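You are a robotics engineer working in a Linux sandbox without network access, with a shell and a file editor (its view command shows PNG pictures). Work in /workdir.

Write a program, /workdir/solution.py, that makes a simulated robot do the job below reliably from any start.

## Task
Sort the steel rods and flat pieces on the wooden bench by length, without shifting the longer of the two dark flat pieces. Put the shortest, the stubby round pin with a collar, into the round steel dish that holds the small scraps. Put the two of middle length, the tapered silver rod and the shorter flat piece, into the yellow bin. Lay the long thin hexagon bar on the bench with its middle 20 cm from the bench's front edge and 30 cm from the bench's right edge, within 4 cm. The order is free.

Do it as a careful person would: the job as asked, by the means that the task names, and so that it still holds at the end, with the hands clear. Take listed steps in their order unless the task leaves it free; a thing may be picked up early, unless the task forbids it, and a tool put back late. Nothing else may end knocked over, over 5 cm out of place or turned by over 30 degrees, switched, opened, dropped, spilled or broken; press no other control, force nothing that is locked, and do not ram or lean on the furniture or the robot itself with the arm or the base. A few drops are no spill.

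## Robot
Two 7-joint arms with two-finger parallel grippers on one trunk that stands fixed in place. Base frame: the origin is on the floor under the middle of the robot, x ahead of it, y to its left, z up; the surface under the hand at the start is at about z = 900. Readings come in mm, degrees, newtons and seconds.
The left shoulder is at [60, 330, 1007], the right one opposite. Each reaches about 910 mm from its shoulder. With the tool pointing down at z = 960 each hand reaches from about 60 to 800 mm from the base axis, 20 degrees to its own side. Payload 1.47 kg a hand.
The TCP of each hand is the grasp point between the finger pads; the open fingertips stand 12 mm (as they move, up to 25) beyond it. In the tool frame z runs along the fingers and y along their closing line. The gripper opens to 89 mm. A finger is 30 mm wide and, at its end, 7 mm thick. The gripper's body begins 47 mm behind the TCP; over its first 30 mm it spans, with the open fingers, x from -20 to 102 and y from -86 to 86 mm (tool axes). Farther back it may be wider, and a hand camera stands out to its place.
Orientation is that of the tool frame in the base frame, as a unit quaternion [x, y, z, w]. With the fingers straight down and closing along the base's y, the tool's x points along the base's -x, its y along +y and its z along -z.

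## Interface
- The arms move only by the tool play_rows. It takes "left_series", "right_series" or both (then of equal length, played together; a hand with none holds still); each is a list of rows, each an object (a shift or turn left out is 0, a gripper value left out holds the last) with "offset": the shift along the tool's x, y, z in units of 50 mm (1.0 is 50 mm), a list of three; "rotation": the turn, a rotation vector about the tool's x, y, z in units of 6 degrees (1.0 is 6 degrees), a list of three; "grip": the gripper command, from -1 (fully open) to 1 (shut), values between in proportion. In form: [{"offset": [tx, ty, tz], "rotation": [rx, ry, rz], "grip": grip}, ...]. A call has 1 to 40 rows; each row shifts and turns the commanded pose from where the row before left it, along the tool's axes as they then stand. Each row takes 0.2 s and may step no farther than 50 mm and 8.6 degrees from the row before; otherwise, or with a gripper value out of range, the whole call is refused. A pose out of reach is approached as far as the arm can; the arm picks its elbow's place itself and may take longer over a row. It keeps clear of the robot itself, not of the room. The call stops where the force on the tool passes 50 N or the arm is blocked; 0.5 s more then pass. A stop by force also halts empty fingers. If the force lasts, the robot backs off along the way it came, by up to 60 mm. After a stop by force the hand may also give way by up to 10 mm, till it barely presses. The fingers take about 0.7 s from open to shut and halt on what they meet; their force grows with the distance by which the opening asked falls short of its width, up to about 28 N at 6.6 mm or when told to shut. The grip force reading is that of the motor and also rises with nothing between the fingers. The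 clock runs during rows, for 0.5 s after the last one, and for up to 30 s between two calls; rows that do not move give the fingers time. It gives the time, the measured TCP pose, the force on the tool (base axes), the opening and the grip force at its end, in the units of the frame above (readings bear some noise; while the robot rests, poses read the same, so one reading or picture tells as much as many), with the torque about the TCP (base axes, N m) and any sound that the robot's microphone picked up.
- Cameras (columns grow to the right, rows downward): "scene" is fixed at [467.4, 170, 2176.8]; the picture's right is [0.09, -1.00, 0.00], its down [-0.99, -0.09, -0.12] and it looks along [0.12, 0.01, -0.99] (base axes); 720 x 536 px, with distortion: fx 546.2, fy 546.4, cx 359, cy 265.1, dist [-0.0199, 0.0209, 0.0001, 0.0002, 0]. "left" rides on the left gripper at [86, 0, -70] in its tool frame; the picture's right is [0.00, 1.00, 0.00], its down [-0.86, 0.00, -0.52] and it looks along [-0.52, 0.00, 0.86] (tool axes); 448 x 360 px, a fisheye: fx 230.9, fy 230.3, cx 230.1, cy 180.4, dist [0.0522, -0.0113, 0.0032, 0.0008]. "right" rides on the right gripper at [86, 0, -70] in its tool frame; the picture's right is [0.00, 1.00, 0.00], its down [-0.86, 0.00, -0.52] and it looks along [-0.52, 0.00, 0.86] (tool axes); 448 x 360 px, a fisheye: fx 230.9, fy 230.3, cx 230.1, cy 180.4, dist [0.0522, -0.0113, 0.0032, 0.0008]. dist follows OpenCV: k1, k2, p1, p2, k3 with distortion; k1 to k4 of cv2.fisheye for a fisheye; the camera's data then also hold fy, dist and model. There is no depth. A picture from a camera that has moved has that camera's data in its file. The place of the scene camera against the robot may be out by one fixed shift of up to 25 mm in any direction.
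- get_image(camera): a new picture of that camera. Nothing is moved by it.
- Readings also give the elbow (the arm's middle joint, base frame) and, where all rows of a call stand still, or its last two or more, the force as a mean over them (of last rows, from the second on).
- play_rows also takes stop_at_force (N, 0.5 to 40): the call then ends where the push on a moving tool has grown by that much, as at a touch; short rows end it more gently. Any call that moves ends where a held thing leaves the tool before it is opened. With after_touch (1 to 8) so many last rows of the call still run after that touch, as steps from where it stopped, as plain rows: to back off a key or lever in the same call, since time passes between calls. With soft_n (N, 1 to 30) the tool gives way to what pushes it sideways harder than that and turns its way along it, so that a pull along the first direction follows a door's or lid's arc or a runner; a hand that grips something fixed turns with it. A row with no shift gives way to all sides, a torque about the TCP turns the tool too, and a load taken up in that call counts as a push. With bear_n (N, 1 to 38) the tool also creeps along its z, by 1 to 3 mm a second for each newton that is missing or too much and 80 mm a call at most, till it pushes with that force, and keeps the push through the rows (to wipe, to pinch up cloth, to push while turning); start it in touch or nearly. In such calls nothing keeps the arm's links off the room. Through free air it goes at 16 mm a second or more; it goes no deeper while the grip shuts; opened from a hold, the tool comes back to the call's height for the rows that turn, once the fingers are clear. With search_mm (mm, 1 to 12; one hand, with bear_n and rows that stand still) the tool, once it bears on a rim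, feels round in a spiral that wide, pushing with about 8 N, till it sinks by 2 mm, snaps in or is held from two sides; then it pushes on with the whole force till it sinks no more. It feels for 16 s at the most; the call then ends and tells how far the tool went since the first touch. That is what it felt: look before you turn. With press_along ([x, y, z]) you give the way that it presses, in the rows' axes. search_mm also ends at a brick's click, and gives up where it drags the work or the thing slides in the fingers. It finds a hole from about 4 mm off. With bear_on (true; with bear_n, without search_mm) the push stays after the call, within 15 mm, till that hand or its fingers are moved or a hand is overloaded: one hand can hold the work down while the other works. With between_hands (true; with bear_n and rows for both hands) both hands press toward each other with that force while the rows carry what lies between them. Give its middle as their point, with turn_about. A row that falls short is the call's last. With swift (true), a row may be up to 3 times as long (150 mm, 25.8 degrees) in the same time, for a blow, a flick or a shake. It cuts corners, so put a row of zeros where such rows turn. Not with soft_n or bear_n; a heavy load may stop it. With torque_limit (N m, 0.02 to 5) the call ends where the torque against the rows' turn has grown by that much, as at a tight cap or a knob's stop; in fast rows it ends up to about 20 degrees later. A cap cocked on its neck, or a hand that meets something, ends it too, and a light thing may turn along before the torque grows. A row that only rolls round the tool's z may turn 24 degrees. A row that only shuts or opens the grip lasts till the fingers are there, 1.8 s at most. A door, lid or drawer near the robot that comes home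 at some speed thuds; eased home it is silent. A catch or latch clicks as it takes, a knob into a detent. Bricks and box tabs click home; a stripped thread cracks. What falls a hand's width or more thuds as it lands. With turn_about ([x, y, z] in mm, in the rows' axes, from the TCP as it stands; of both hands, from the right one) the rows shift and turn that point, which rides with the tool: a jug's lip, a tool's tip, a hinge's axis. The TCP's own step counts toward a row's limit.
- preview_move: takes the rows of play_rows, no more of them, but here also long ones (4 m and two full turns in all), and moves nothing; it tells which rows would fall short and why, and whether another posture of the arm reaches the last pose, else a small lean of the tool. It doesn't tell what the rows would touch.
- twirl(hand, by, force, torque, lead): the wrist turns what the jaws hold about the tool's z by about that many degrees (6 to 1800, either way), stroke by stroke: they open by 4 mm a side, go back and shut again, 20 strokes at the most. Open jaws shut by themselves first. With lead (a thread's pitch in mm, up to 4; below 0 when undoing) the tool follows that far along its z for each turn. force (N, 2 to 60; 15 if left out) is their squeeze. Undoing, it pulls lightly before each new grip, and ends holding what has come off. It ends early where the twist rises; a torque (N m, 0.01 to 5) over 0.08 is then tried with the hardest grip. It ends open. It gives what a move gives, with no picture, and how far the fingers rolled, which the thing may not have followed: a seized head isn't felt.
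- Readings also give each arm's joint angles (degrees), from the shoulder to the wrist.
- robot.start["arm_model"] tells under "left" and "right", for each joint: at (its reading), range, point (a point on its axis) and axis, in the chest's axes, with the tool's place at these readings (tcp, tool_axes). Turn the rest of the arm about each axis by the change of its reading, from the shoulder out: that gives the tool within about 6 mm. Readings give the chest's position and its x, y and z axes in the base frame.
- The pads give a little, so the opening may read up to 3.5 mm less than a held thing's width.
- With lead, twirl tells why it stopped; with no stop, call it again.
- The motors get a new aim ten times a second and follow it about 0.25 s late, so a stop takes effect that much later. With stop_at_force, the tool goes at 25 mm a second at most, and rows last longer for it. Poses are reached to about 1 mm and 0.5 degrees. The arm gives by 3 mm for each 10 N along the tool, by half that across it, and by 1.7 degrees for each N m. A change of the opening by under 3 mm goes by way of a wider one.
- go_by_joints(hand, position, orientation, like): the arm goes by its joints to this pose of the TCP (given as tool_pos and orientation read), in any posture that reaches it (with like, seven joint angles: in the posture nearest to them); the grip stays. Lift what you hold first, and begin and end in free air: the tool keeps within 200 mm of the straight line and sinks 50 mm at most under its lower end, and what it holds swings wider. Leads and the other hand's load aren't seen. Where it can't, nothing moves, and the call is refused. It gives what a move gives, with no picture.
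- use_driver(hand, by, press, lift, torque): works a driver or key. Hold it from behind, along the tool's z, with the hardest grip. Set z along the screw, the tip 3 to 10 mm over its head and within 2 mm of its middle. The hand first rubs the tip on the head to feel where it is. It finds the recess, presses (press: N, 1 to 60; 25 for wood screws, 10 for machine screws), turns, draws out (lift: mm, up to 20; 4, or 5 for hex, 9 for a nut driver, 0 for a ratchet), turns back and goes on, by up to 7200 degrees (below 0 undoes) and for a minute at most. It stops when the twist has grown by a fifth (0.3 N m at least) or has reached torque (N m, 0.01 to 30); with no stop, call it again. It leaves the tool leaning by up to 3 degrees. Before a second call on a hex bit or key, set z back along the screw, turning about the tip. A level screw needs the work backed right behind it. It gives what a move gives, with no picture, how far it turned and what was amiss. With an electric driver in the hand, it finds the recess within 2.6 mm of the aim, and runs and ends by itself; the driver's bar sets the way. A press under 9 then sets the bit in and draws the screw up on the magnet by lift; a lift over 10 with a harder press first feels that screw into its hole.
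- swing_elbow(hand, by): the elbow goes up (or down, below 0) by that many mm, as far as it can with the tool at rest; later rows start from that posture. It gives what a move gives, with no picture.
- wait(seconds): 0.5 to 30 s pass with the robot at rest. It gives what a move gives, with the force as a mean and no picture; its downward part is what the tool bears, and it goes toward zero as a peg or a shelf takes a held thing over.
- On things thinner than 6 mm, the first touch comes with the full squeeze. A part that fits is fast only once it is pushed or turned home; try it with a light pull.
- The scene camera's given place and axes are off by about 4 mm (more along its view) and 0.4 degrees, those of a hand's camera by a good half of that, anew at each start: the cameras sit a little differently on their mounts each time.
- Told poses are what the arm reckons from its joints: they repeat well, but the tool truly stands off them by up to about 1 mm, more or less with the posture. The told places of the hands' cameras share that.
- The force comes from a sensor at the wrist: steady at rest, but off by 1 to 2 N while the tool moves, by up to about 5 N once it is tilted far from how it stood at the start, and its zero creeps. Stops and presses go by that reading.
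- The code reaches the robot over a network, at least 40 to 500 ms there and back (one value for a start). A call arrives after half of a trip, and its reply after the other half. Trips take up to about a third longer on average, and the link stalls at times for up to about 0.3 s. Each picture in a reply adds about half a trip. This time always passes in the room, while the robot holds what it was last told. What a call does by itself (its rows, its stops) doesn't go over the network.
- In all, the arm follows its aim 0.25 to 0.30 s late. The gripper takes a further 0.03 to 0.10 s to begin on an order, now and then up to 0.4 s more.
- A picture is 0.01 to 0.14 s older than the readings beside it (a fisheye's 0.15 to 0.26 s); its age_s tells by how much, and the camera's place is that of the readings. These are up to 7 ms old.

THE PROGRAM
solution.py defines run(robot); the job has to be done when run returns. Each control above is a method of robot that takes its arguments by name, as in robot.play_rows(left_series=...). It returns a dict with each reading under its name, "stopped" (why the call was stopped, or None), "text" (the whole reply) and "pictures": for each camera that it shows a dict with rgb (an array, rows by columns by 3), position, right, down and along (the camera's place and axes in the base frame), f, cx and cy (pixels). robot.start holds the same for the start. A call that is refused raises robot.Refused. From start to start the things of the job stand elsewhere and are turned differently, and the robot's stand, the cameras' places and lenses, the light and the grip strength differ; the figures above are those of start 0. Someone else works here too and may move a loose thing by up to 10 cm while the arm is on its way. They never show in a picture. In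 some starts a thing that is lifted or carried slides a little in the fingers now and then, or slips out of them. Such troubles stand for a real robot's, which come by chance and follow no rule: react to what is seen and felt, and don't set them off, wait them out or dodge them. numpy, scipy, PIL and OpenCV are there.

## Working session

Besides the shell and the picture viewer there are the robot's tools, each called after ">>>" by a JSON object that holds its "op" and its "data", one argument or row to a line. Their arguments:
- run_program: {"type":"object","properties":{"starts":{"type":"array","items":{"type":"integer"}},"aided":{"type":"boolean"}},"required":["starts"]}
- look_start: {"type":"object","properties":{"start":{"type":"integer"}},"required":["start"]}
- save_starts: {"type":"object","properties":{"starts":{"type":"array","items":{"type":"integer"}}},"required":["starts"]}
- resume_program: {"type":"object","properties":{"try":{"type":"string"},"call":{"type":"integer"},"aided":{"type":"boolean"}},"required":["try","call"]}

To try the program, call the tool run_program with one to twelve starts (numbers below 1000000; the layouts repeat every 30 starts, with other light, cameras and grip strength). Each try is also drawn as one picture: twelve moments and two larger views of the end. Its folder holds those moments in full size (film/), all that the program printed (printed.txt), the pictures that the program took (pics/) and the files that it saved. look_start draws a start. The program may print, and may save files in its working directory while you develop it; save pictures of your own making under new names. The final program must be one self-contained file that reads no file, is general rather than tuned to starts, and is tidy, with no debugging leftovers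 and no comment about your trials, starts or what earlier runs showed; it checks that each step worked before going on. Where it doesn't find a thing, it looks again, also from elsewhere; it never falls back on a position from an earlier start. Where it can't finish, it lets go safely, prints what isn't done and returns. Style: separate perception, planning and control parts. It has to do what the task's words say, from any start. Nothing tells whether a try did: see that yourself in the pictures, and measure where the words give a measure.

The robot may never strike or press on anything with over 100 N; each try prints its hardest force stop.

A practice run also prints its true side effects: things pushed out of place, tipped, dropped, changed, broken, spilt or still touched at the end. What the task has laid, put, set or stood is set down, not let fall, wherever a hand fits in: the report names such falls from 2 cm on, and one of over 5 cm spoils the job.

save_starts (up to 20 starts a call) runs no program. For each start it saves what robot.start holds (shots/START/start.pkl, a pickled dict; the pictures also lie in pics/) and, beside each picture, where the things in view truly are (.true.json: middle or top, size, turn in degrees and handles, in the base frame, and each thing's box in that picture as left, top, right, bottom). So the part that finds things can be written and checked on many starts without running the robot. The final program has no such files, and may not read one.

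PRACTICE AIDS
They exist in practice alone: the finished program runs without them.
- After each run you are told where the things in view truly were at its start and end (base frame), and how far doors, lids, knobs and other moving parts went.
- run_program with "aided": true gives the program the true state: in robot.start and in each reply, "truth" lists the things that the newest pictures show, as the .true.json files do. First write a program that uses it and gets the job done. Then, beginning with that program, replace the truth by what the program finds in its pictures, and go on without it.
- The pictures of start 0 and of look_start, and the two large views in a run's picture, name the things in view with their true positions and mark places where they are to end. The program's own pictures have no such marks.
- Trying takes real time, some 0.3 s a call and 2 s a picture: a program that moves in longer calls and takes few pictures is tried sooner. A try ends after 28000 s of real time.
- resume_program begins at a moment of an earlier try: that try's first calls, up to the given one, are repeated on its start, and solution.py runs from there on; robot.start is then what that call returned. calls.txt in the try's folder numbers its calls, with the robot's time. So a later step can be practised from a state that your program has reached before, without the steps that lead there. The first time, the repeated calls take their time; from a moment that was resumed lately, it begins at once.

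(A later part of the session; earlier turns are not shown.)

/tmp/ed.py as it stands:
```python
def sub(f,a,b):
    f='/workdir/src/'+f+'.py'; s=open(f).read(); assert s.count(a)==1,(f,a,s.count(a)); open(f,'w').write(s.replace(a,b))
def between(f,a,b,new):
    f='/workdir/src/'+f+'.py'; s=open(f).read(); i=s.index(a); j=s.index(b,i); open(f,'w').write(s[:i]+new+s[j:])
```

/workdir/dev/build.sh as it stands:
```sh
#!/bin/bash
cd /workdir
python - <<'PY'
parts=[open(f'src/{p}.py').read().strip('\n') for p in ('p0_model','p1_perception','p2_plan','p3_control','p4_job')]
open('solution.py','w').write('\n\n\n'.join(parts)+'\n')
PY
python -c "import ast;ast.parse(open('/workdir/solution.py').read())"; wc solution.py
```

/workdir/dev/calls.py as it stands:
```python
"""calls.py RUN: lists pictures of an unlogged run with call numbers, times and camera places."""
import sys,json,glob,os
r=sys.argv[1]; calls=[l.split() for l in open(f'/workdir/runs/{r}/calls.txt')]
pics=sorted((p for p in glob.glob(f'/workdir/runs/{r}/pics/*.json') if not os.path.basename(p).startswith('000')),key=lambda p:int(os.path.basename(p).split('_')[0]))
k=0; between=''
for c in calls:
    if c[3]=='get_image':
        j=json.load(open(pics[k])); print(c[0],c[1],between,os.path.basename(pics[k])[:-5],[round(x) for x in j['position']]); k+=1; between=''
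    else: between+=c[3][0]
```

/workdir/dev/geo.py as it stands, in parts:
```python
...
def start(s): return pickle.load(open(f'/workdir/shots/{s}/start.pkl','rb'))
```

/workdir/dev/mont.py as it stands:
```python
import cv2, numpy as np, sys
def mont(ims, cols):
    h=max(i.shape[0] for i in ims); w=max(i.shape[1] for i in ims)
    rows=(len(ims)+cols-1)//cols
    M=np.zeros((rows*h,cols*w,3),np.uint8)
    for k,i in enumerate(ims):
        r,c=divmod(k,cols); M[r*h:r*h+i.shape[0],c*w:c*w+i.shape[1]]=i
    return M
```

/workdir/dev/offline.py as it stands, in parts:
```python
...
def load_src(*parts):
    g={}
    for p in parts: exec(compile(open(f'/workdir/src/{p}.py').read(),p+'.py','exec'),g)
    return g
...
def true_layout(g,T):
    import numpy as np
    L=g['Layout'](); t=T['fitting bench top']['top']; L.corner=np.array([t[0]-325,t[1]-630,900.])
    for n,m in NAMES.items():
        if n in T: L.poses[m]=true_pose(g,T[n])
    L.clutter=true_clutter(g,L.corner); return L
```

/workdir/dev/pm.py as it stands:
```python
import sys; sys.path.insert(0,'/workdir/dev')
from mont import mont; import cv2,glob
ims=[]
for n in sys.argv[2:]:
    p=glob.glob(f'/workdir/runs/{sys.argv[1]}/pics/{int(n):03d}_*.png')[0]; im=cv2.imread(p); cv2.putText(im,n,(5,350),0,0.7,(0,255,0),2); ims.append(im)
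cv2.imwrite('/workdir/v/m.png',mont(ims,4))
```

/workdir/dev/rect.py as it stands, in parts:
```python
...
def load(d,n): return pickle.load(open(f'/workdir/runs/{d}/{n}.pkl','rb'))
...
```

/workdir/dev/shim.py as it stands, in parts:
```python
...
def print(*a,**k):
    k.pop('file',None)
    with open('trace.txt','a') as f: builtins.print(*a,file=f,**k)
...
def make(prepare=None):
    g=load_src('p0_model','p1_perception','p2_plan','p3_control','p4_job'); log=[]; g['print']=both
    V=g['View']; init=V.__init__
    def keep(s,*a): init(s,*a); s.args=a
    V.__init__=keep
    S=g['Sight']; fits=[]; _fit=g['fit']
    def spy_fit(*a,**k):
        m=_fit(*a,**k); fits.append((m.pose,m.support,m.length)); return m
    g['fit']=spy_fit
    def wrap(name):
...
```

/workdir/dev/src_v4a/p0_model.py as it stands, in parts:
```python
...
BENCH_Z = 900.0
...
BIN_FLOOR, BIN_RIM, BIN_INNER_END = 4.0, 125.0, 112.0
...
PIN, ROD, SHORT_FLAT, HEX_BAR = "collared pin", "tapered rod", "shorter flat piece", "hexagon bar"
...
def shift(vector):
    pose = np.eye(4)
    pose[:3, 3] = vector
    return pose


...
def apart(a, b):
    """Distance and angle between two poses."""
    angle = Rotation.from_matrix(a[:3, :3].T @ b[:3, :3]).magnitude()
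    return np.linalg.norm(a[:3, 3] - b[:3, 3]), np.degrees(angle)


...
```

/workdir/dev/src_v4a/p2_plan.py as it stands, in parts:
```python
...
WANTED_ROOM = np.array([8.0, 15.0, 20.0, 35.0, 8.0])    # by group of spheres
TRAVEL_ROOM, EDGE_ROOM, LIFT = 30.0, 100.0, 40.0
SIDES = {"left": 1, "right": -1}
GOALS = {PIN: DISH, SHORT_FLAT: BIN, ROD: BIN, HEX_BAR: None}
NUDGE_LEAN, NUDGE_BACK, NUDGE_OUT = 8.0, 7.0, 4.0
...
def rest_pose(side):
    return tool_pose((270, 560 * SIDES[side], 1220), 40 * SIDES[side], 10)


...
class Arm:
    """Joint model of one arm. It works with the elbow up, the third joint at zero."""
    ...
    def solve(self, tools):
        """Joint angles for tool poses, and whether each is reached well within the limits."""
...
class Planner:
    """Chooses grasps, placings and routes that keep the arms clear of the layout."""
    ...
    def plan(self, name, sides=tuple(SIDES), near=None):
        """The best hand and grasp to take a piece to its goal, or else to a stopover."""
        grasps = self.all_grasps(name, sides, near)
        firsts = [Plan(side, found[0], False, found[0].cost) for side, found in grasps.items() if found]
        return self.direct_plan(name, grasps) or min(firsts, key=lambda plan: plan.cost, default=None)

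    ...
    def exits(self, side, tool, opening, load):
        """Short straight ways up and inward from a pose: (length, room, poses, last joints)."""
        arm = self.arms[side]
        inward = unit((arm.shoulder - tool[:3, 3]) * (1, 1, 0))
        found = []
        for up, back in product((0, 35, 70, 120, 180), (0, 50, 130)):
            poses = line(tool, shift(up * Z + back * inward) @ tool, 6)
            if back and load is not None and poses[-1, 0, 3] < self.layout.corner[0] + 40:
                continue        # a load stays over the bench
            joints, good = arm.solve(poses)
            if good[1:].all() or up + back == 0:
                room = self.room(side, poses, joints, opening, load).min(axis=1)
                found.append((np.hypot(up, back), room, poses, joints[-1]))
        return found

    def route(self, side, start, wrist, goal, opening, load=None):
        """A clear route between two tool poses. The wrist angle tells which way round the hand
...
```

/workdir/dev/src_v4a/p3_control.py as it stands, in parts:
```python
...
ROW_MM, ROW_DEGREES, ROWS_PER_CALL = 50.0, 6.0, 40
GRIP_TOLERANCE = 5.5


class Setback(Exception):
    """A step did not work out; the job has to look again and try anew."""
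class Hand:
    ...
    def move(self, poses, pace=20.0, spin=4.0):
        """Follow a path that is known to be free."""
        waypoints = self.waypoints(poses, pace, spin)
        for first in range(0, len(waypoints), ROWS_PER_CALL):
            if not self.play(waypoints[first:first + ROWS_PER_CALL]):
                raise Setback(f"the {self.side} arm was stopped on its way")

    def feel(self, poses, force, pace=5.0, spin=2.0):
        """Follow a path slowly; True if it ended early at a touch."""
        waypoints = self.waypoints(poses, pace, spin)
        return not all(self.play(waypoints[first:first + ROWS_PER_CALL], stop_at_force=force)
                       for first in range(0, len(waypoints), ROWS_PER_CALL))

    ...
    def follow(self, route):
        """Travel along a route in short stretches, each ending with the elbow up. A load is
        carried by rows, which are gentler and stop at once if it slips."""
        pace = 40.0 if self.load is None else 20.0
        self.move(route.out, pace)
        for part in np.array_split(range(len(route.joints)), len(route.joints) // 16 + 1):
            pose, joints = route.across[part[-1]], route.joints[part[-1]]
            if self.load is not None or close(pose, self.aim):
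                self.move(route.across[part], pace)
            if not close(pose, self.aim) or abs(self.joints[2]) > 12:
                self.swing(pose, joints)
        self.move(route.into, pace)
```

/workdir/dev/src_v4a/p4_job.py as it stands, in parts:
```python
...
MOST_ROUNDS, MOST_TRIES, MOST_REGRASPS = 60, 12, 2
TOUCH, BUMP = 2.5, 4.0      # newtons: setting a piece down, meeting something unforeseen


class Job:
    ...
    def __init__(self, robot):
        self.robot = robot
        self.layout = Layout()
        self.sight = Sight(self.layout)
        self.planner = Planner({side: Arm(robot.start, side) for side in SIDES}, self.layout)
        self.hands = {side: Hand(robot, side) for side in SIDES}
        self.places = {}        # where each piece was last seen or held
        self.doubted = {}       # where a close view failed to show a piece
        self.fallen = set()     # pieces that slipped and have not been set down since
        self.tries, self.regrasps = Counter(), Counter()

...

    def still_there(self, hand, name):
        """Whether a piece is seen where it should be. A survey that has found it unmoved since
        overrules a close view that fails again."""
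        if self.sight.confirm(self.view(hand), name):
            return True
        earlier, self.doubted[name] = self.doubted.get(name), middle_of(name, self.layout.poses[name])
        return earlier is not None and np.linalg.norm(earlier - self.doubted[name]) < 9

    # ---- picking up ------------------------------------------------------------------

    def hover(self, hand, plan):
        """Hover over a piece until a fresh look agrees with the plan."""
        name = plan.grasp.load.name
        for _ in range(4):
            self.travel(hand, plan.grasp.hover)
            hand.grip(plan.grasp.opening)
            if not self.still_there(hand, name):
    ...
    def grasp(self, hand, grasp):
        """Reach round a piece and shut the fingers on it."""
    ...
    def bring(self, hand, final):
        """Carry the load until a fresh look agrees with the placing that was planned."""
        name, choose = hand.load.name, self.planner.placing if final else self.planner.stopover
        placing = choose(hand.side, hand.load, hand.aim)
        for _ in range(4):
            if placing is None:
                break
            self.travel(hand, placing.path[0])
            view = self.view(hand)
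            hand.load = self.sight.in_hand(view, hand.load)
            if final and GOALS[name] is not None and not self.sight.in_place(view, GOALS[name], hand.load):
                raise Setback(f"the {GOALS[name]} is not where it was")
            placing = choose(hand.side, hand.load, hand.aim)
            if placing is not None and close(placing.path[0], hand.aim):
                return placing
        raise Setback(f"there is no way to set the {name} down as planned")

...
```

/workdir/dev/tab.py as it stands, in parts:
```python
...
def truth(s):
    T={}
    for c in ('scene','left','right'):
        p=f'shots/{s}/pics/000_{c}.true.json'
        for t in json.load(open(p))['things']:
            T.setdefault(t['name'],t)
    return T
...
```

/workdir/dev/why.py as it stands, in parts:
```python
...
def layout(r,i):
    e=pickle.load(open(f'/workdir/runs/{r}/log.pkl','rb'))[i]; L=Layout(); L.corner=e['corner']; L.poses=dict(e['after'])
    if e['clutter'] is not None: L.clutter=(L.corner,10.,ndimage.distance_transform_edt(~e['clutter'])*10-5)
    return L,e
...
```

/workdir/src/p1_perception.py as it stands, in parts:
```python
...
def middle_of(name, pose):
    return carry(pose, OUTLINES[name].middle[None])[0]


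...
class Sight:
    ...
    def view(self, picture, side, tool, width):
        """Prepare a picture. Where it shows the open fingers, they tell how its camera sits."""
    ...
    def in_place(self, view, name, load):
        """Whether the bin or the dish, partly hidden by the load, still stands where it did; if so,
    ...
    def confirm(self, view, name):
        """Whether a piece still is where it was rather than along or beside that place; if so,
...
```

>>> {"op": "resume_program", "data": {
  "try": "032_start81",
  "call": 33,
  "aided": true
}}

```text
start 81: the program ran to its end; ended at 81 s after 2 calls; force stops 0; side effects: offcut bin is still touched; picture: runs/034_start81/film.png
truly, at the start (base frame, mm): locating pin middle [658.0, 170.0, 955.0], turned -68.0 degrees; scrap dish middle [797.0, 130.0, 921.0], turned -163.0 degrees; drift pin middle [430.0, 173.0, 914.0], turned 0.0 degrees; offcut bin middle [485.0, 364.0, 962.0], turned 49.0 degrees; sawn flat bar middle [503.0, 9.0, 912.0], turned -90.0 degrees; hexagon bar middle [470.0, -140.0, 910.0], turned 180.0 degrees; fitting bench top top [575.0, -20.0, 900.0], turned -90.0 degrees; flat bar middle [470.0, 40.0, 904.0], turned 180.0 degrees; lid middle [750.0, -60.0, 1019.0], turned 180.0 degrees
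truly, at the end (base frame, mm): locating pin middle [658.0, 170.0, 955.0], turned -68.0 degrees; scrap dish middle [797.0, 130.0, 921.0], turned -163.0 degrees; drift pin middle [430.0, 173.0, 914.0], turned 0.0 degrees; offcut bin middle [534.0, 360.0, 962.0], turned 48.0 degrees; sawn flat bar middle [503.0, 9.0, 912.0], turned -90.0 degrees; hexagon bar middle [470.0, -140.0, 910.0], turned 180.0 degrees; fitting bench top top [575.0, -20.0, 900.0], turned -90.0 degrees; flat bar middle [470.0, 40.0, 904.0], turned 180.0 degrees; steel offcut middle [768.0, 145.0, 918.0], turned -93.0 degrees; steel offcut middle [780.0, 100.0, 918.0], turned 47.0 degrees; steel offcut middle [813.0, 159.0, 918.0], turned -163.0 degrees; steel offcut middle [830.0, 115.0, 918.0], turned -23.0 degrees; safety goggles middle [760.0, 400.0, 937.0], turned -90.0 degrees; lid middle [750.0, -60.0, 1019.0], turned 180.0 degrees; tin of primer middle [750.0, -60.0, 958.0], turned 180.0 degrees
t: 79.6
left_tool_pos: [596.2, 171.5, 1011.7]
left_orientation: [0.939, -0.027, 0.344, 0.005]
left_ft_force: [3.2, -0.5, 9.8]
left_torque: [0.6, 0.33, -0.11]
left_width: 89.3
left_grip_force: 0.5
left_joint angles: [14.6, -4.7, 1.8, 130.9, -32.0, 16.9, 40.9]
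left_elbow: [87.0, 321.2, 1303.0]
right_tool_pos: [270.7, -559.5, 1219.8]
right_orientation: [0.936, -0.341, 0.08, 0.029]
right_ft_force: [0.2, 0.2, 0.2]
right_torque: [-0.04, 0.03, 0.0]
right_width: 88.8
right_grip_force: 0.1
right_joint angles: [-46.6, -32.5, -1.1, 106.7, 0.6, 96.1, -7.4]
right_elbow: [-19.1, -247.9, 1281.9]
left joints allow a turn about the tool's z of: [220.0, -130.0]
chest position: [-0.0, -0.0, 1006.9]
chest axes: [[1.0, 0.0, 0.0001], [0.0, 1.0, 0.0002], [-0.0001, -0.0002, 1.0]]
stopped None
locating pin [658.0, 170.0, 955.0] -68.0
scrap dish [797.0, 130.0, 921.0] -163.0
drift pin [430.0, 173.0, 914.0] 0.0
offcut bin [534.0, 360.0, 962.0] 48.0
```

```bash
cd /workdir; cp /tmp/solution_v4.py solution.py; ls runs | tail -3
```

```text
032_start84
033_start81
034_start81
```

```bash
cd /workdir; python dev/calls.py 032_start74 | sed -n 7,95p; echo; python dev/calls.py 032_start77 | sed -n 7,24p
```

```text
28 42.2 gggg 035_left [598, 152, 1219]
31 45.9 gg 038_left [598, 459, 1219]
36 78.9 ggpp 044_left [474, 176, 1112]
38 84.6 p 047_left [525, 182, 1051]
41 88.2 pp 050_left [525, 182, 1090]
48 98.5 pwpggp 059_left [388, 100, 1279]
51 103.1 gg 063_left [388, 409, 1279]
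54 106.4 gg 066_left [583, 99, 1219]
57 109.5 gg 070_left [582, 410, 1219]
59 111.4 g 072_left [572, 178, 1169]
61 113.3 g 074_left [496, 202, 1168]
66 121.1 gggg 080_right [390, -200, 1281]
69 125.4 gg 084_right [390, -500, 1280]
72 129.4 gg 087_right [585, -201, 1221]
75 133.1 gg 091_right [585, -500, 1220]
79 139.2 ggp 096_right [517, 122, 1171]
87 184.0 ggggggp 106_left [452, -40, 1062]
89 188.2 p 108_left [449, -43, 997]
92 191.8 pp 112_left [449, -43, 1037]
97 201.6 pppg 117_left [498, 387, 1204]
109 225.2 pppwpwpwppp 131_left [513, 359, 1182]
116 240.0 gggggp 140_left [213, 230, 1062]
118 244.1 p 142_left [212, 234, 996]
121 247.7 pp 145_left [212, 234, 1037]
127 257.9 ppgpp 152_left [442, 473, 1145]
137 277.0 pppwpwppp 163_left [437, 474, 1145]
144 292.9 gggggp 171_right [507, -90, 1062]
146 296.9 p 173_right [507, -91, 997]
149 301.0 pp 177_right [507, -91, 1037]
151 304.5 p 179_right [466, -363, 1043]
163 321.0 ppwppwpwppp 192_right [465, -363, 1062]
170 335.9 ggggpp 200_left [722, 192, 1084]
172 341.4 p 202_left [721, 192, 1019]
175 345.2 pp 205_left [721, 191, 1059]
178 354.1 pp 209_left [627, 295, 999]
188 370.6 pppwpwppp 219_left [626, 321, 1007]
195 381.7 pggggg 227_left [633, 181, 1106]
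197 387.1 p 229_left [640, 183, 1042]
200 390.7 pp 232_left [640, 183, 1082]
204 401.8 ppp 237_left [519, 199, 1000]
208 415.8 ppp 241_left [642, 180, 1088]
218 432.6 pppwpwppp 252_left [644, 228, 1092]
224 441.7 ggggp 259_left [388, 100, 1280]
227 445.1 gg 262_left [388, 410, 1280]
230 448.1 gg 265_left [583, 99, 1219]
233 452.0 gg 268_left [584, 409, 1219]
235 453.7 g 270_left [640, 177, 1170]
237 455.6 g 272_left [563, 198, 1170]
243 464.9 ggggp 278_right [390, -200, 1280]
246 468.4 gg 282_right [390, -501, 1280]
249 471.7 gg 285_right [585, -199, 1220]
252 475.5 gg 288_right [586, -499, 1220]
256 481.5 ggp 292_right [581, 126, 1171]
265 522.5 pggggggp 302_left [603, 179, 1107]
267 527.1 p 304_left [613, 177, 1043]
270 531.2 pp 307_left [613, 177, 1082]
275 543.9 pppp 313_left [514, 199, 1003]
277 548.6 p 315_left [516, 166, 992]
287 567.7 ppwppwppp 326_left [458, 154, 1000]
292 575.0 gggp 331_left [368, 200, 1280]
295 578.7 gg 334_left [368, 510, 1280]
298 582.8 gg 337_left [562, 200, 1219]
301 586.7 gg 340_left [562, 510, 1219]
303 589.4 g 342_left [640, 192, 1170]
305 591.9 g 344_left [562, 210, 1169]
311 601.9 ggggg 351_right [369, -100, 1280]
314 606.1 gg 354_right [370, -400, 1280]
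317 609.4 gg 357_right [565, -99, 1220]
320 612.3 gg 360_right [565, -400, 1221]
324 617.5 ggp 364_right [582, 137, 1171]
333 655.0 pgggggpp 374_left [598, 192, 1111]
335 660.1 p 376_left [650, 192, 1050]
338 663.7 pp 379_left [650, 192, 1090]
340 665.7 p 381_left [648, 191, 1108]
348 683.6 pppwppp 390_left [646, 191, 1108]
352 689.5 ggp 394_left [402, 150, 1279]
355 692.9 gg 397_left [402, 460, 1279]
358 696.1 gg 400_left [598, 148, 1218]
361 700.0 gg 403_left [598, 459, 1219]
367 709.0 ggggg 409_right [405, -150, 1280]
370 713.1 gg 413_right [405, -450, 1281]
373 717.0 gg 416_right [599, -150, 1220]
376 720.7 gg 419_right [600, -449, 1220]

27 40.5 gggg 033_left [646, 152, 1219]
30 43.5 gg 037_left [645, 463, 1219]
35 75.4 ggpp 043_left [567, 238, 1124]
37 80.8 p 046_left [616, 252, 1062]
40 84.7 pp 049_left [617, 252, 1102]
43 89.3 pp 053_left [646, 246, 1120]
105 200.3 pppwppwpppppwpppppwpppppwpppppwppwpppppwpppppwpppppwpppppwppp 128_left [645, 248, 1120]
109 206.7 ggp 133_left [503, -38, 1061]
116 219.4 pppggp 141_left [452, 151, 1280]
119 222.8 gg 144_left [451, 461, 1279]
122 226.3 gg 147_left [646, 151, 1219]
125 230.4 gg 151_left [646, 461, 1219]
128 235.2 gg 154_left [503, 61, 1169]
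130 237.9 g 156_left [436, 103, 1169]
135 245.7 gggg 162_right [449, -150, 1280]
138 249.3 gg 165_right [451, -450, 1280]
141 253.9 gg 169_right [646, -151, 1220]
143 256.9 g 171_right [645, -449, 1220]
```

```bash
cd /workdir; python dev/pm.py 032_start74 200 205 209 219 227 232 237 241 302 307 313 315; cp v/m.png v/m1.png; python dev/pm.py 032_start77 33 133 154 156; cp v/m.png v/m2.png; awk '$1>=107 && $1<=116' runs/032_start77/calls.txt
```

```text
107 205.3 s go_by_joints
108 206.5 s play_rows
109 206.7 s get_image
110 208.4 s play_rows
111 211.9 s play_rows
112 213.6 s play_rows
113 216.3 s go_by_joints
114 218.1 s go_by_joints
115 219.2 s play_rows
116 219.4 s get_image
```

View /workdir/v/m1.png

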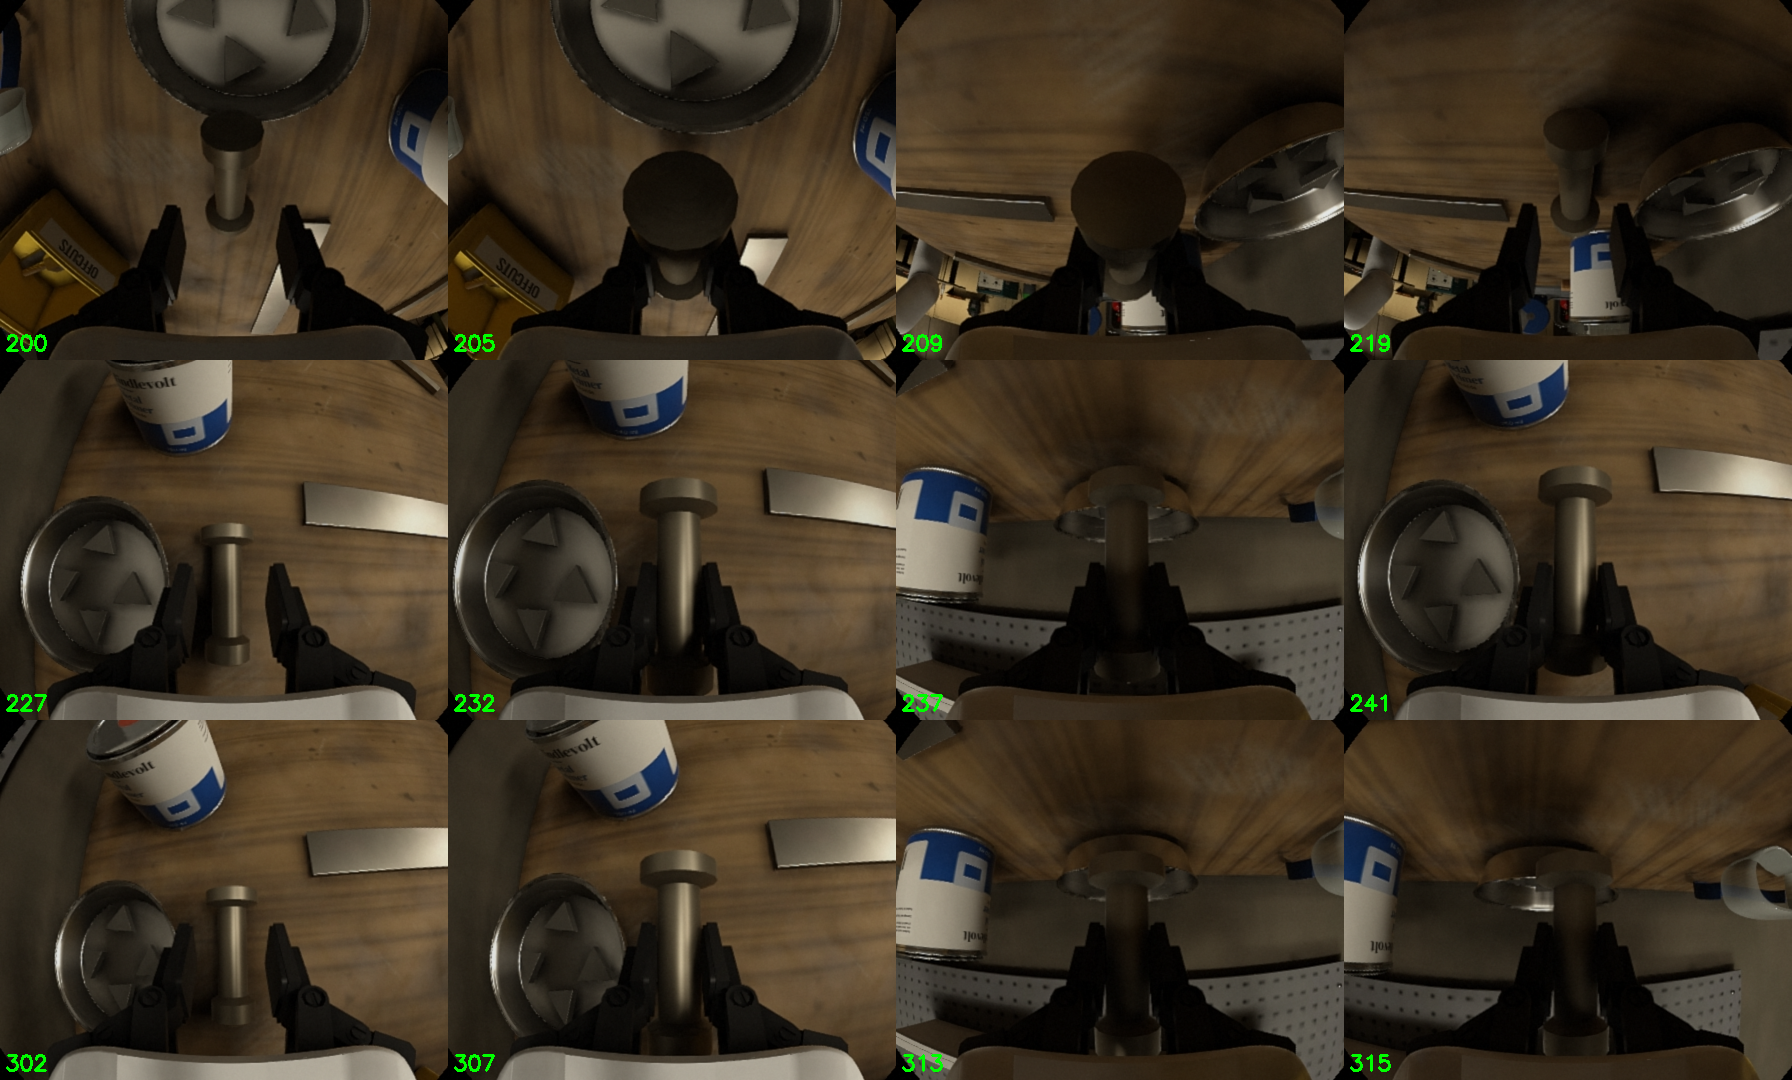

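View /workdir/v/m2.png

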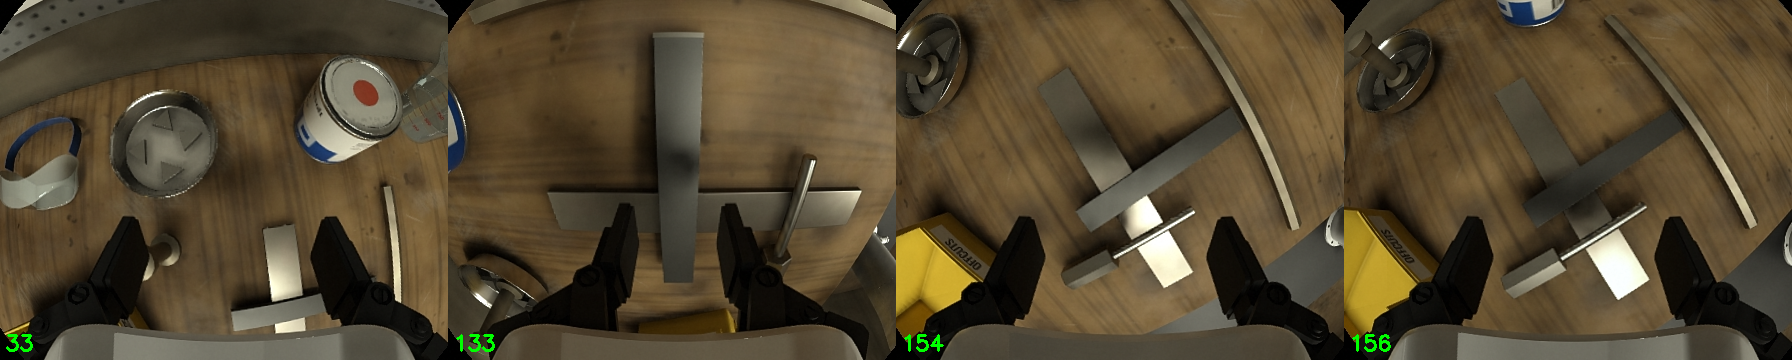

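```bash
cd /workdir; rm -rf dev/src_v4a; cp -r src dev/src_v4; PYTHONPATH=/tmp python - <<'E'
from ed import *
sub('p2_plan','''TRAVEL_ROOM, EDGE_ROOM, LIFT = 30.0, 100.0, 40.0
''','''TRAVEL_ROOM, EDGE_ROOM, LIFT = 30.0, 100.0, 40.0
CRUISE_Z = BENCH_Z + BIN_RIM + 35       # over the loose things, wherever someone has put them
''')
sub('p2_plan','''        """Short straight ways up and inward from a pose: (length, room, poses, last joints)."""''',
'''        """Short straight ways up and inward from a pose: (cost, room, poses, last joints). An empty
        hand rises to the cruising height if it can."""''')
sub('p2_plan','''                found.append((np.hypot(up, back), room, poses, joints[-1]))
''','''                low = load is None and poses[-1, 2, 3] < CRUISE_Z
                found.append((np.hypot(up, back) + 500 * low, room, poses, joints[-1]))
''')
sub('p3_control','''GRIP_TOLERANCE = 5.5
''','''GRIP_TOLERANCE = 5.5
TOUCH, BUMP, BLOCKED = 2.5, 4.0, 7.0    # newtons: setting a piece down, meeting something near by or on a route
''')
sub('p4_job','''TOUCH, BUMP = 2.5, 4.0      # newtons: setting a piece down, meeting something unforeseen
''','')
sub('p3_control','''        carried by rows, which are gentler and stop at once if it slips."""''','''        carried by rows, which are gentler and stop at once if it slips. The way down at the end
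        is felt, for something may have been moved into it."""''')
sub('p3_control','''        self.move(route.into, pace)
''','''        if self.feel(route.into, BLOCKED):
            self.move(route.into[:1])
            raise Setback(f"something is in the way of the {self.side} hand")
''')
between('p4_job','    def still_there(self, hand, name):','    # ---- picking up','''    def overruled(self, name):
        """Whether a close view that fails to show a thing may be passed over: one has failed
        before, and a survey has found the thing unmoved since."""
        earlier, self.doubted[name] = self.doubted.get(name), middle_of(name, self.layout.poses[name])
        return earlier is not None and np.linalg.norm(earlier - self.doubted[name]) < 9

    def still_there(self, hand, name):
        return self.sight.confirm(self.view(hand), name) or self.overruled(name)

''')
sub('p4_job','''        name, choose = hand.load.name, self.planner.placing if final else self.planner.stopover
''','''        name, choose = hand.load.name, self.planner.placing if final else self.planner.stopover
        container = GOALS[name] if final else None
''')
sub('p4_job','''            if final and GOALS[name] is not None and not self.sight.in_place(view, GOALS[name], hand.load):
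                raise Setback(f"the {GOALS[name]} is not where it was")
''','''            if container and not (self.sight.in_place(view, container, hand.load) or self.overruled(container)):
                raise Setback(f"the {container} is not where it was")
''')
sub('p4_job','failed to show a piece','failed to show a thing')
E
diff -r src dev/src_v4; cat dev/plantest.py | head -70; cat dev/mc.sh
```

```text
diff -r src/p2_plan.py dev/src_v4/p2_plan.py
7d6
< CRUISE_Z = BENCH_Z + BIN_RIM + 35       # over the loose things, wherever someone has put them
443,444c442
<         """Short straight ways up and inward from a pose: (cost, room, poses, last joints). An empty
<         hand rises to the cruising height if it can."""
---
>         """Short straight ways up and inward from a pose: (length, room, poses, last joints)."""
455,456c453
<                 low = load is None and poses[-1, 2, 3] < CRUISE_Z
<                 found.append((np.hypot(up, back) + 500 * low, room, poses, joints[-1]))
---
>                 found.append((np.hypot(up, back), room, poses, joints[-1]))
diff -r src/p3_control.py dev/src_v4/p3_control.py
7d6
< TOUCH, BUMP, BLOCKED = 2.5, 4.0, 7.0    # newtons: setting a piece down, meeting something near by or on a route
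112,113c111
<         carried by rows, which are gentler and stop at once if it slips. The way down at the end
<         is felt, for something may have been moved into it."""
---
>         carried by rows, which are gentler and stop at once if it slips."""
122,124c120
<         if self.feel(route.into, BLOCKED):
<             self.move(route.into[:1])
<             raise Setback(f"something is in the way of the {self.side} hand")
---
>         self.move(route.into, pace)
diff -r src/p4_job.py dev/src_v4/p4_job.py
5a6
> TOUCH, BUMP = 2.5, 4.0      # newtons: setting a piece down, meeting something unforeseen
18c19
<         self.doubted = {}       # where a close view failed to show a thing
---
>         self.doubted = {}       # where a close view failed to show a piece
90,92c91,95
<     def overruled(self, name):
<         """Whether a close view that fails to show a thing may be passed over: one has failed
<         before, and a survey has found the thing unmoved since."""
---
>     def still_there(self, hand, name):
>         """Whether a piece is seen where it should be. A survey that has found it unmoved since
>         overrules a close view that fails again."""
>         if self.sight.confirm(self.view(hand), name):
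>             return True
96,98d98
<     def still_there(self, hand, name):
<         return self.sight.confirm(self.view(hand), name) or self.overruled(name)
< 
153d152
<         container = GOALS[name] if final else None
161,162c160,161
<             if container and not (self.sight.in_place(view, container, hand.load) or self.overruled(container)):
<                 raise Setback(f"the {container} is not where it was")
---
>             if final and GOALS[name] is not None and not self.sight.in_place(view, GOALS[name], hand.load):
>                 raise Setback(f"the {GOALS[name]} is not where it was")
import sys; sys.path.insert(0,'/workdir/dev')
from offline import *; import numpy as np
np.set_printoptions(suppress=True,precision=0,linewidth=170)
g=load_src('p0_model','p1_perception','p2_plan'); globals().update(g)
for s in map(int,sys.argv[1:]) if len(sys.argv)>1 else range(30):
    d=start(s); arms={h:Arm(d,h) for h in ('left','right')}; L=true_layout(g,truth(s)); P=Planner(arms,L); out=[]; t=time.time()
    nv=[len(P.close_views(L.poses[n][:3,3])) for n in (DISH,BIN,PIN,ROD)]
    for n in (PIN,SHORT_FLAT,ROD,HEX_BAR):
      for k in range(2):
        p=P.plan(n)
        if p is None: out.append(f'{n[:3]} NONE'); break
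        del L.poses[n]; T=p.grasp.tool; up=shift(40*Z)@T
        pl=(P.placing if p.final else P.stopover)(p.side,p.grasp.load,up)
        if pl is None: out.append(f'{n[:3]} NOPLACE'); break
        e=P.off_the_edge(p.side,up,p.grasp.load); up=e[-1] if len(e) else up
        r=P.route(p.side,up,arms[p.side].solve(up[None])[0][0,6],pl.path[0],p.grasp.load.width,p.grasp.load)
        out.append(f"{n[:3]} {p.side[0]}{'' if p.final else ' RELAY'} g{p.grasp.cost:.1f} p{pl.cost:.1f} t{np.degrees(np.arccos(-T[2,2])):.0f} {p.grasp.load.width:.0f}/{p.grasp.opening:.0f} "+('NOROUTE' if r is None else f'h{r.across[:,2,3].max()-900:.0f}'))
        L.poses[n]=pl.path[-1]@p.grasp.load.hold
        if p.final: break
    print(s,nv,' | '.join(out),f'{time.time()-t:.0f}s',flush=True)
#!/bin/bash
export OMP_NUM_THREADS=1 OPENBLAS_NUM_THREADS=1; cd /workdir
python dev/mc.py 0 "$@" > /tmp/m0 2>&1 & python dev/mc.py 1 "$@" > /tmp/m1 2>&1; wait; cat /tmp/m0 /tmp/m1 | sort -n -s -k1,1 > /tmp/mc.txt
```

```bash
cd /workdir; export OMP_NUM_THREADS=1; cat > /tmp/t6.py <<'E'
import sys; sys.path.insert(0,'/workdir/dev')
from offline import *; import numpy as np
g=load_src('p0_model','p1_perception','p2_plan'); globals().update(g)
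for s in range(int(sys.argv[1]),30,2):
    d=start(s); arms={h:Arm(d,h) for h in ('left','right')}; L=true_layout(g,truth(s)); P=Planner(arms,L); out=[]; t=time.time()
    at={h:rest_pose(h) for h in arms}
    for n in (PIN,SHORT_FLAT,ROD,HEX_BAR):
        p=P.plan(n)
        if p is None: out.append(f'{n[:3]} NONE'); continue
        a=at[p.side]; t0=time.time(); r=P.route(p.side,a,arms[p.side].solve(a[None])[0][0,6],p.grasp.hover,88.8 if n==PIN else 50.)
        out.append(f"{n[:3]} "+('NOROUTE' if r is None else f'out{apart(r.out[0],r.out[-1])[0]:.0f} in{apart(r.into[0],r.into[-1])[0]:.0f} low{r.across[:,2,3].min()-900:.0f} {time.time()-t0:.1f}s'))
        del L.poses[n]; up=shift(40*Z)@p.grasp.tool
        pl=(P.placing if p.final else P.stopover)(p.side,p.grasp.load,up)
        L.poses[n]=pl.path[-1]@p.grasp.load.hold; at[p.side]=pl.way_out[-1]
    print(s,' | '.join(out),flush=True)
E
python /tmp/t6.py 0 > /tmp/a0 & python /tmp/t6.py 1 > /tmp/a1; wait; sort -n /tmp/a0 /tmp/a1
```

```text
0 col out0 in70 low174 0.2s | sho out70 in70 low152 0.2s | tap out0 in70 low164 0.2s | hex out0 in70 low161 0.2s
1 col out0 in70 low186 0.2s | sho out70 in70 low159 0.1s | tap out0 in70 low164 0.1s | hex out0 in70 low161 0.1s
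2 col out0 in70 low182 0.2s | sho out70 in86 low158 0.2s | tap out0 in70 low163 0.2s | hex out0 in70 low161 0.2s
3 col out0 in70 low174 0.2s | sho out0 in70 low161 0.1s | tap out0 in70 low165 0.2s | hex out70 in70 low161 0.1s
4 col out0 in70 low186 0.2s | sho out70 in70 low161 0.2s | tap out0 in70 low164 0.2s | hex out0 in70 low161 0.2s
5 col out0 in70 low174 0.3s | sho out70 in70 low155 0.2s | tap out0 in70 low163 0.3s | hex out0 in70 low161 0.3s
6 col out0 in35 low172 0.2s | sho out70 in70 low154 0.2s | tap out0 in70 low164 0.2s | hex out0 in70 low161 0.2s
7 col out0 in0 low175 0.3s | sho out0 in70 low161 0.1s | tap out0 in70 low163 0.2s | hex out0 in70 low161 0.2s
8 col out0 in61 low171 0.2s | sho out0 in70 low161 0.2s | tap out0 in70 low163 0.2s | hex out70 in70 low161 0.2s
9 col out0 in70 low170 0.2s | sho out70 in70 low150 0.1s | tap out0 in70 low163 0.1s | hex out0 in70 low161 0.1s
10 col out0 in70 low174 0.2s | sho out70 in86 low155 0.2s | tap out0 in70 low164 0.1s | hex out0 in70 low161 0.1s
11 col out0 in35 low171 0.2s | sho out70 in70 low153 0.1s | tap out0 in70 low163 0.2s | hex out0 in70 low161 0.1s
12 col out0 in70 low186 0.1s | sho out0 in70 low164 0.1s | tap out0 in70 low163 0.1s | hex out70 in70 low161 0.1s
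13 col out0 in70 low174 0.2s | sho out70 in70 low154 0.1s | tap out0 in70 low163 0.2s | hex out0 in70 low161 0.2s
14 col out0 in70 low174 0.1s | sho out70 in70 low154 0.1s | tap out0 in70 low163 0.1s | hex out0 in70 low161 0.1s
15 col out0 in70 low174 0.2s | sho out0 in70 low161 0.1s | tap out0 in70 low163 0.2s | hex out70 in70 low160 0.1s
16 col out0 in70 low174 0.1s | sho out70 in70 low153 0.1s | tap out35 in70 low163 0.2s | hex out0 in70 low161 0.1s
17 col out0 in70 low186 0.2s | sho out70 in70 low159 0.2s | tap out0 in70 low163 0.2s | hex out0 in70 low161 0.2s
18 col out0 in70 low186 0.2s | sho out70 in70 low161 0.2s | tap out0 in70 low163 0.2s | hex out0 in70 low161 0.2s
19 col out0 in70 low164 0.2s | sho out0 in70 low161 0.1s | tap out0 in70 low163 0.1s | hex out70 in70 low159 0.1s
20 col out0 in61 low171 0.1s | sho out0 in70 low161 0.1s | tap out0 in70 low163 0.1s | hex out70 in70 low160 0.1s
21 col out0 in70 low174 0.2s | sho out70 in70 low154 0.1s | tap out0 in70 low163 0.1s | hex out0 in70 low161 0.2s
22 col out0 in70 low174 0.2s | sho out70 in70 low153 0.1s | tap out0 in70 low163 0.2s | hex out0 in70 low161 0.1s
23 col out0 in70 low182 0.1s | sho out70 in86 low155 0.2s | tap out0 in70 low164 0.2s | hex out0 in70 low161 0.1s
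24 col out0 in135 low171 0.2s | sho out0 in70 low161 0.1s | tap out0 in70 low163 0.1s | hex out70 in70 low161 0.1s
25 col out0 in70 low174 0.2s | sho out70 in70 low153 0.1s | tap out0 in86 low164 0.1s | hex out0 in70 low161 0.1s
26 col out0 in70 low174 0.2s | sho out70 in70 low157 0.1s | tap out0 in70 low163 0.2s | hex out0 in70 low161 0.2s
27 col out0 in70 low186 0.3s | sho out70 in86 low156 0.2s | tap out0 in86 low164 0.2s | hex out0 in70 low161 0.1s
28 col out0 in70 low174 0.2s | sho out70 in70 low155 0.1s | tap out0 in70 low163 0.2s | hex out0 in70 low161 0.2s
29 col out0 in35 low172 0.1s | sho out70 in70 low154 0.2s | tap out0 in70 low163 0.2s | hex out0 in70 low161 0.1s
```

```bash
cd /workdir; dev/build.sh; awk 'length>120{print FILENAME": "FNR": "length}' solution.py; diff solution.py /tmp/solution_v4.py | head -80; cp solution.py /tmp/solution_v5.py; ls runs | tail -3
```

```text
 1739 11056 90773 solution.py
806d805
< CRUISE_Z = BENCH_Z + BIN_RIM + 35       # over the loose things, wherever someone has put them
1242,1243c1241
<         """Short straight ways up and inward from a pose: (cost, room, poses, last joints). An empty
<         hand rises to the cruising height if it can."""
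---
>         """Short straight ways up and inward from a pose: (length, room, poses, last joints)."""
1254,1255c1252
<                 low = load is None and poses[-1, 2, 3] < CRUISE_Z
<                 found.append((np.hypot(up, back) + 500 * low, room, poses, joints[-1]))
---
>                 found.append((np.hypot(up, back), room, poses, joints[-1]))
1295d1291
< TOUCH, BUMP, BLOCKED = 2.5, 4.0, 7.0    # newtons: setting a piece down, meeting something near by or on a route
1400,1401c1396
<         carried by rows, which are gentler and stop at once if it slips. The way down at the end
<         is felt, for something may have been moved into it."""
---
>         carried by rows, which are gentler and stop at once if it slips."""
1410,1412c1405
<         if self.feel(route.into, BLOCKED):
<             self.move(route.into[:1])
<             raise Setback(f"something is in the way of the {self.side} hand")
---
>         self.move(route.into, pace)
1419a1413
> TOUCH, BUMP = 2.5, 4.0      # newtons: setting a piece down, meeting something unforeseen
1432c1426
<         self.doubted = {}       # where a close view failed to show a thing
---
>         self.doubted = {}       # where a close view failed to show a piece
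1504,1506c1498,1502
<     def overruled(self, name):
<         """Whether a close view that fails to show a thing may be passed over: one has failed
<         before, and a survey has found the thing unmoved since."""
---
>     def still_there(self, hand, name):
>         """Whether a piece is seen where it should be. A survey that has found it unmoved since
>         overrules a close view that fails again."""
>         if self.sight.confirm(self.view(hand), name):
>             return True
1510,1512d1505
<     def still_there(self, hand, name):
<         return self.sight.confirm(self.view(hand), name) or self.overruled(name)
< 
1567d1559
<         container = GOALS[name] if final else None
1575,1576c1567,1568
<             if container and not (self.sight.in_place(view, container, hand.load) or self.overruled(container)):
<                 raise Setback(f"the {container} is not where it was")
---
>             if final and GOALS[name] is not None and not self.sight.in_place(view, GOALS[name], hand.load):
>                 raise Setback(f"the {GOALS[name]} is not where it was")
032_start84
033_start81
034_start81
```

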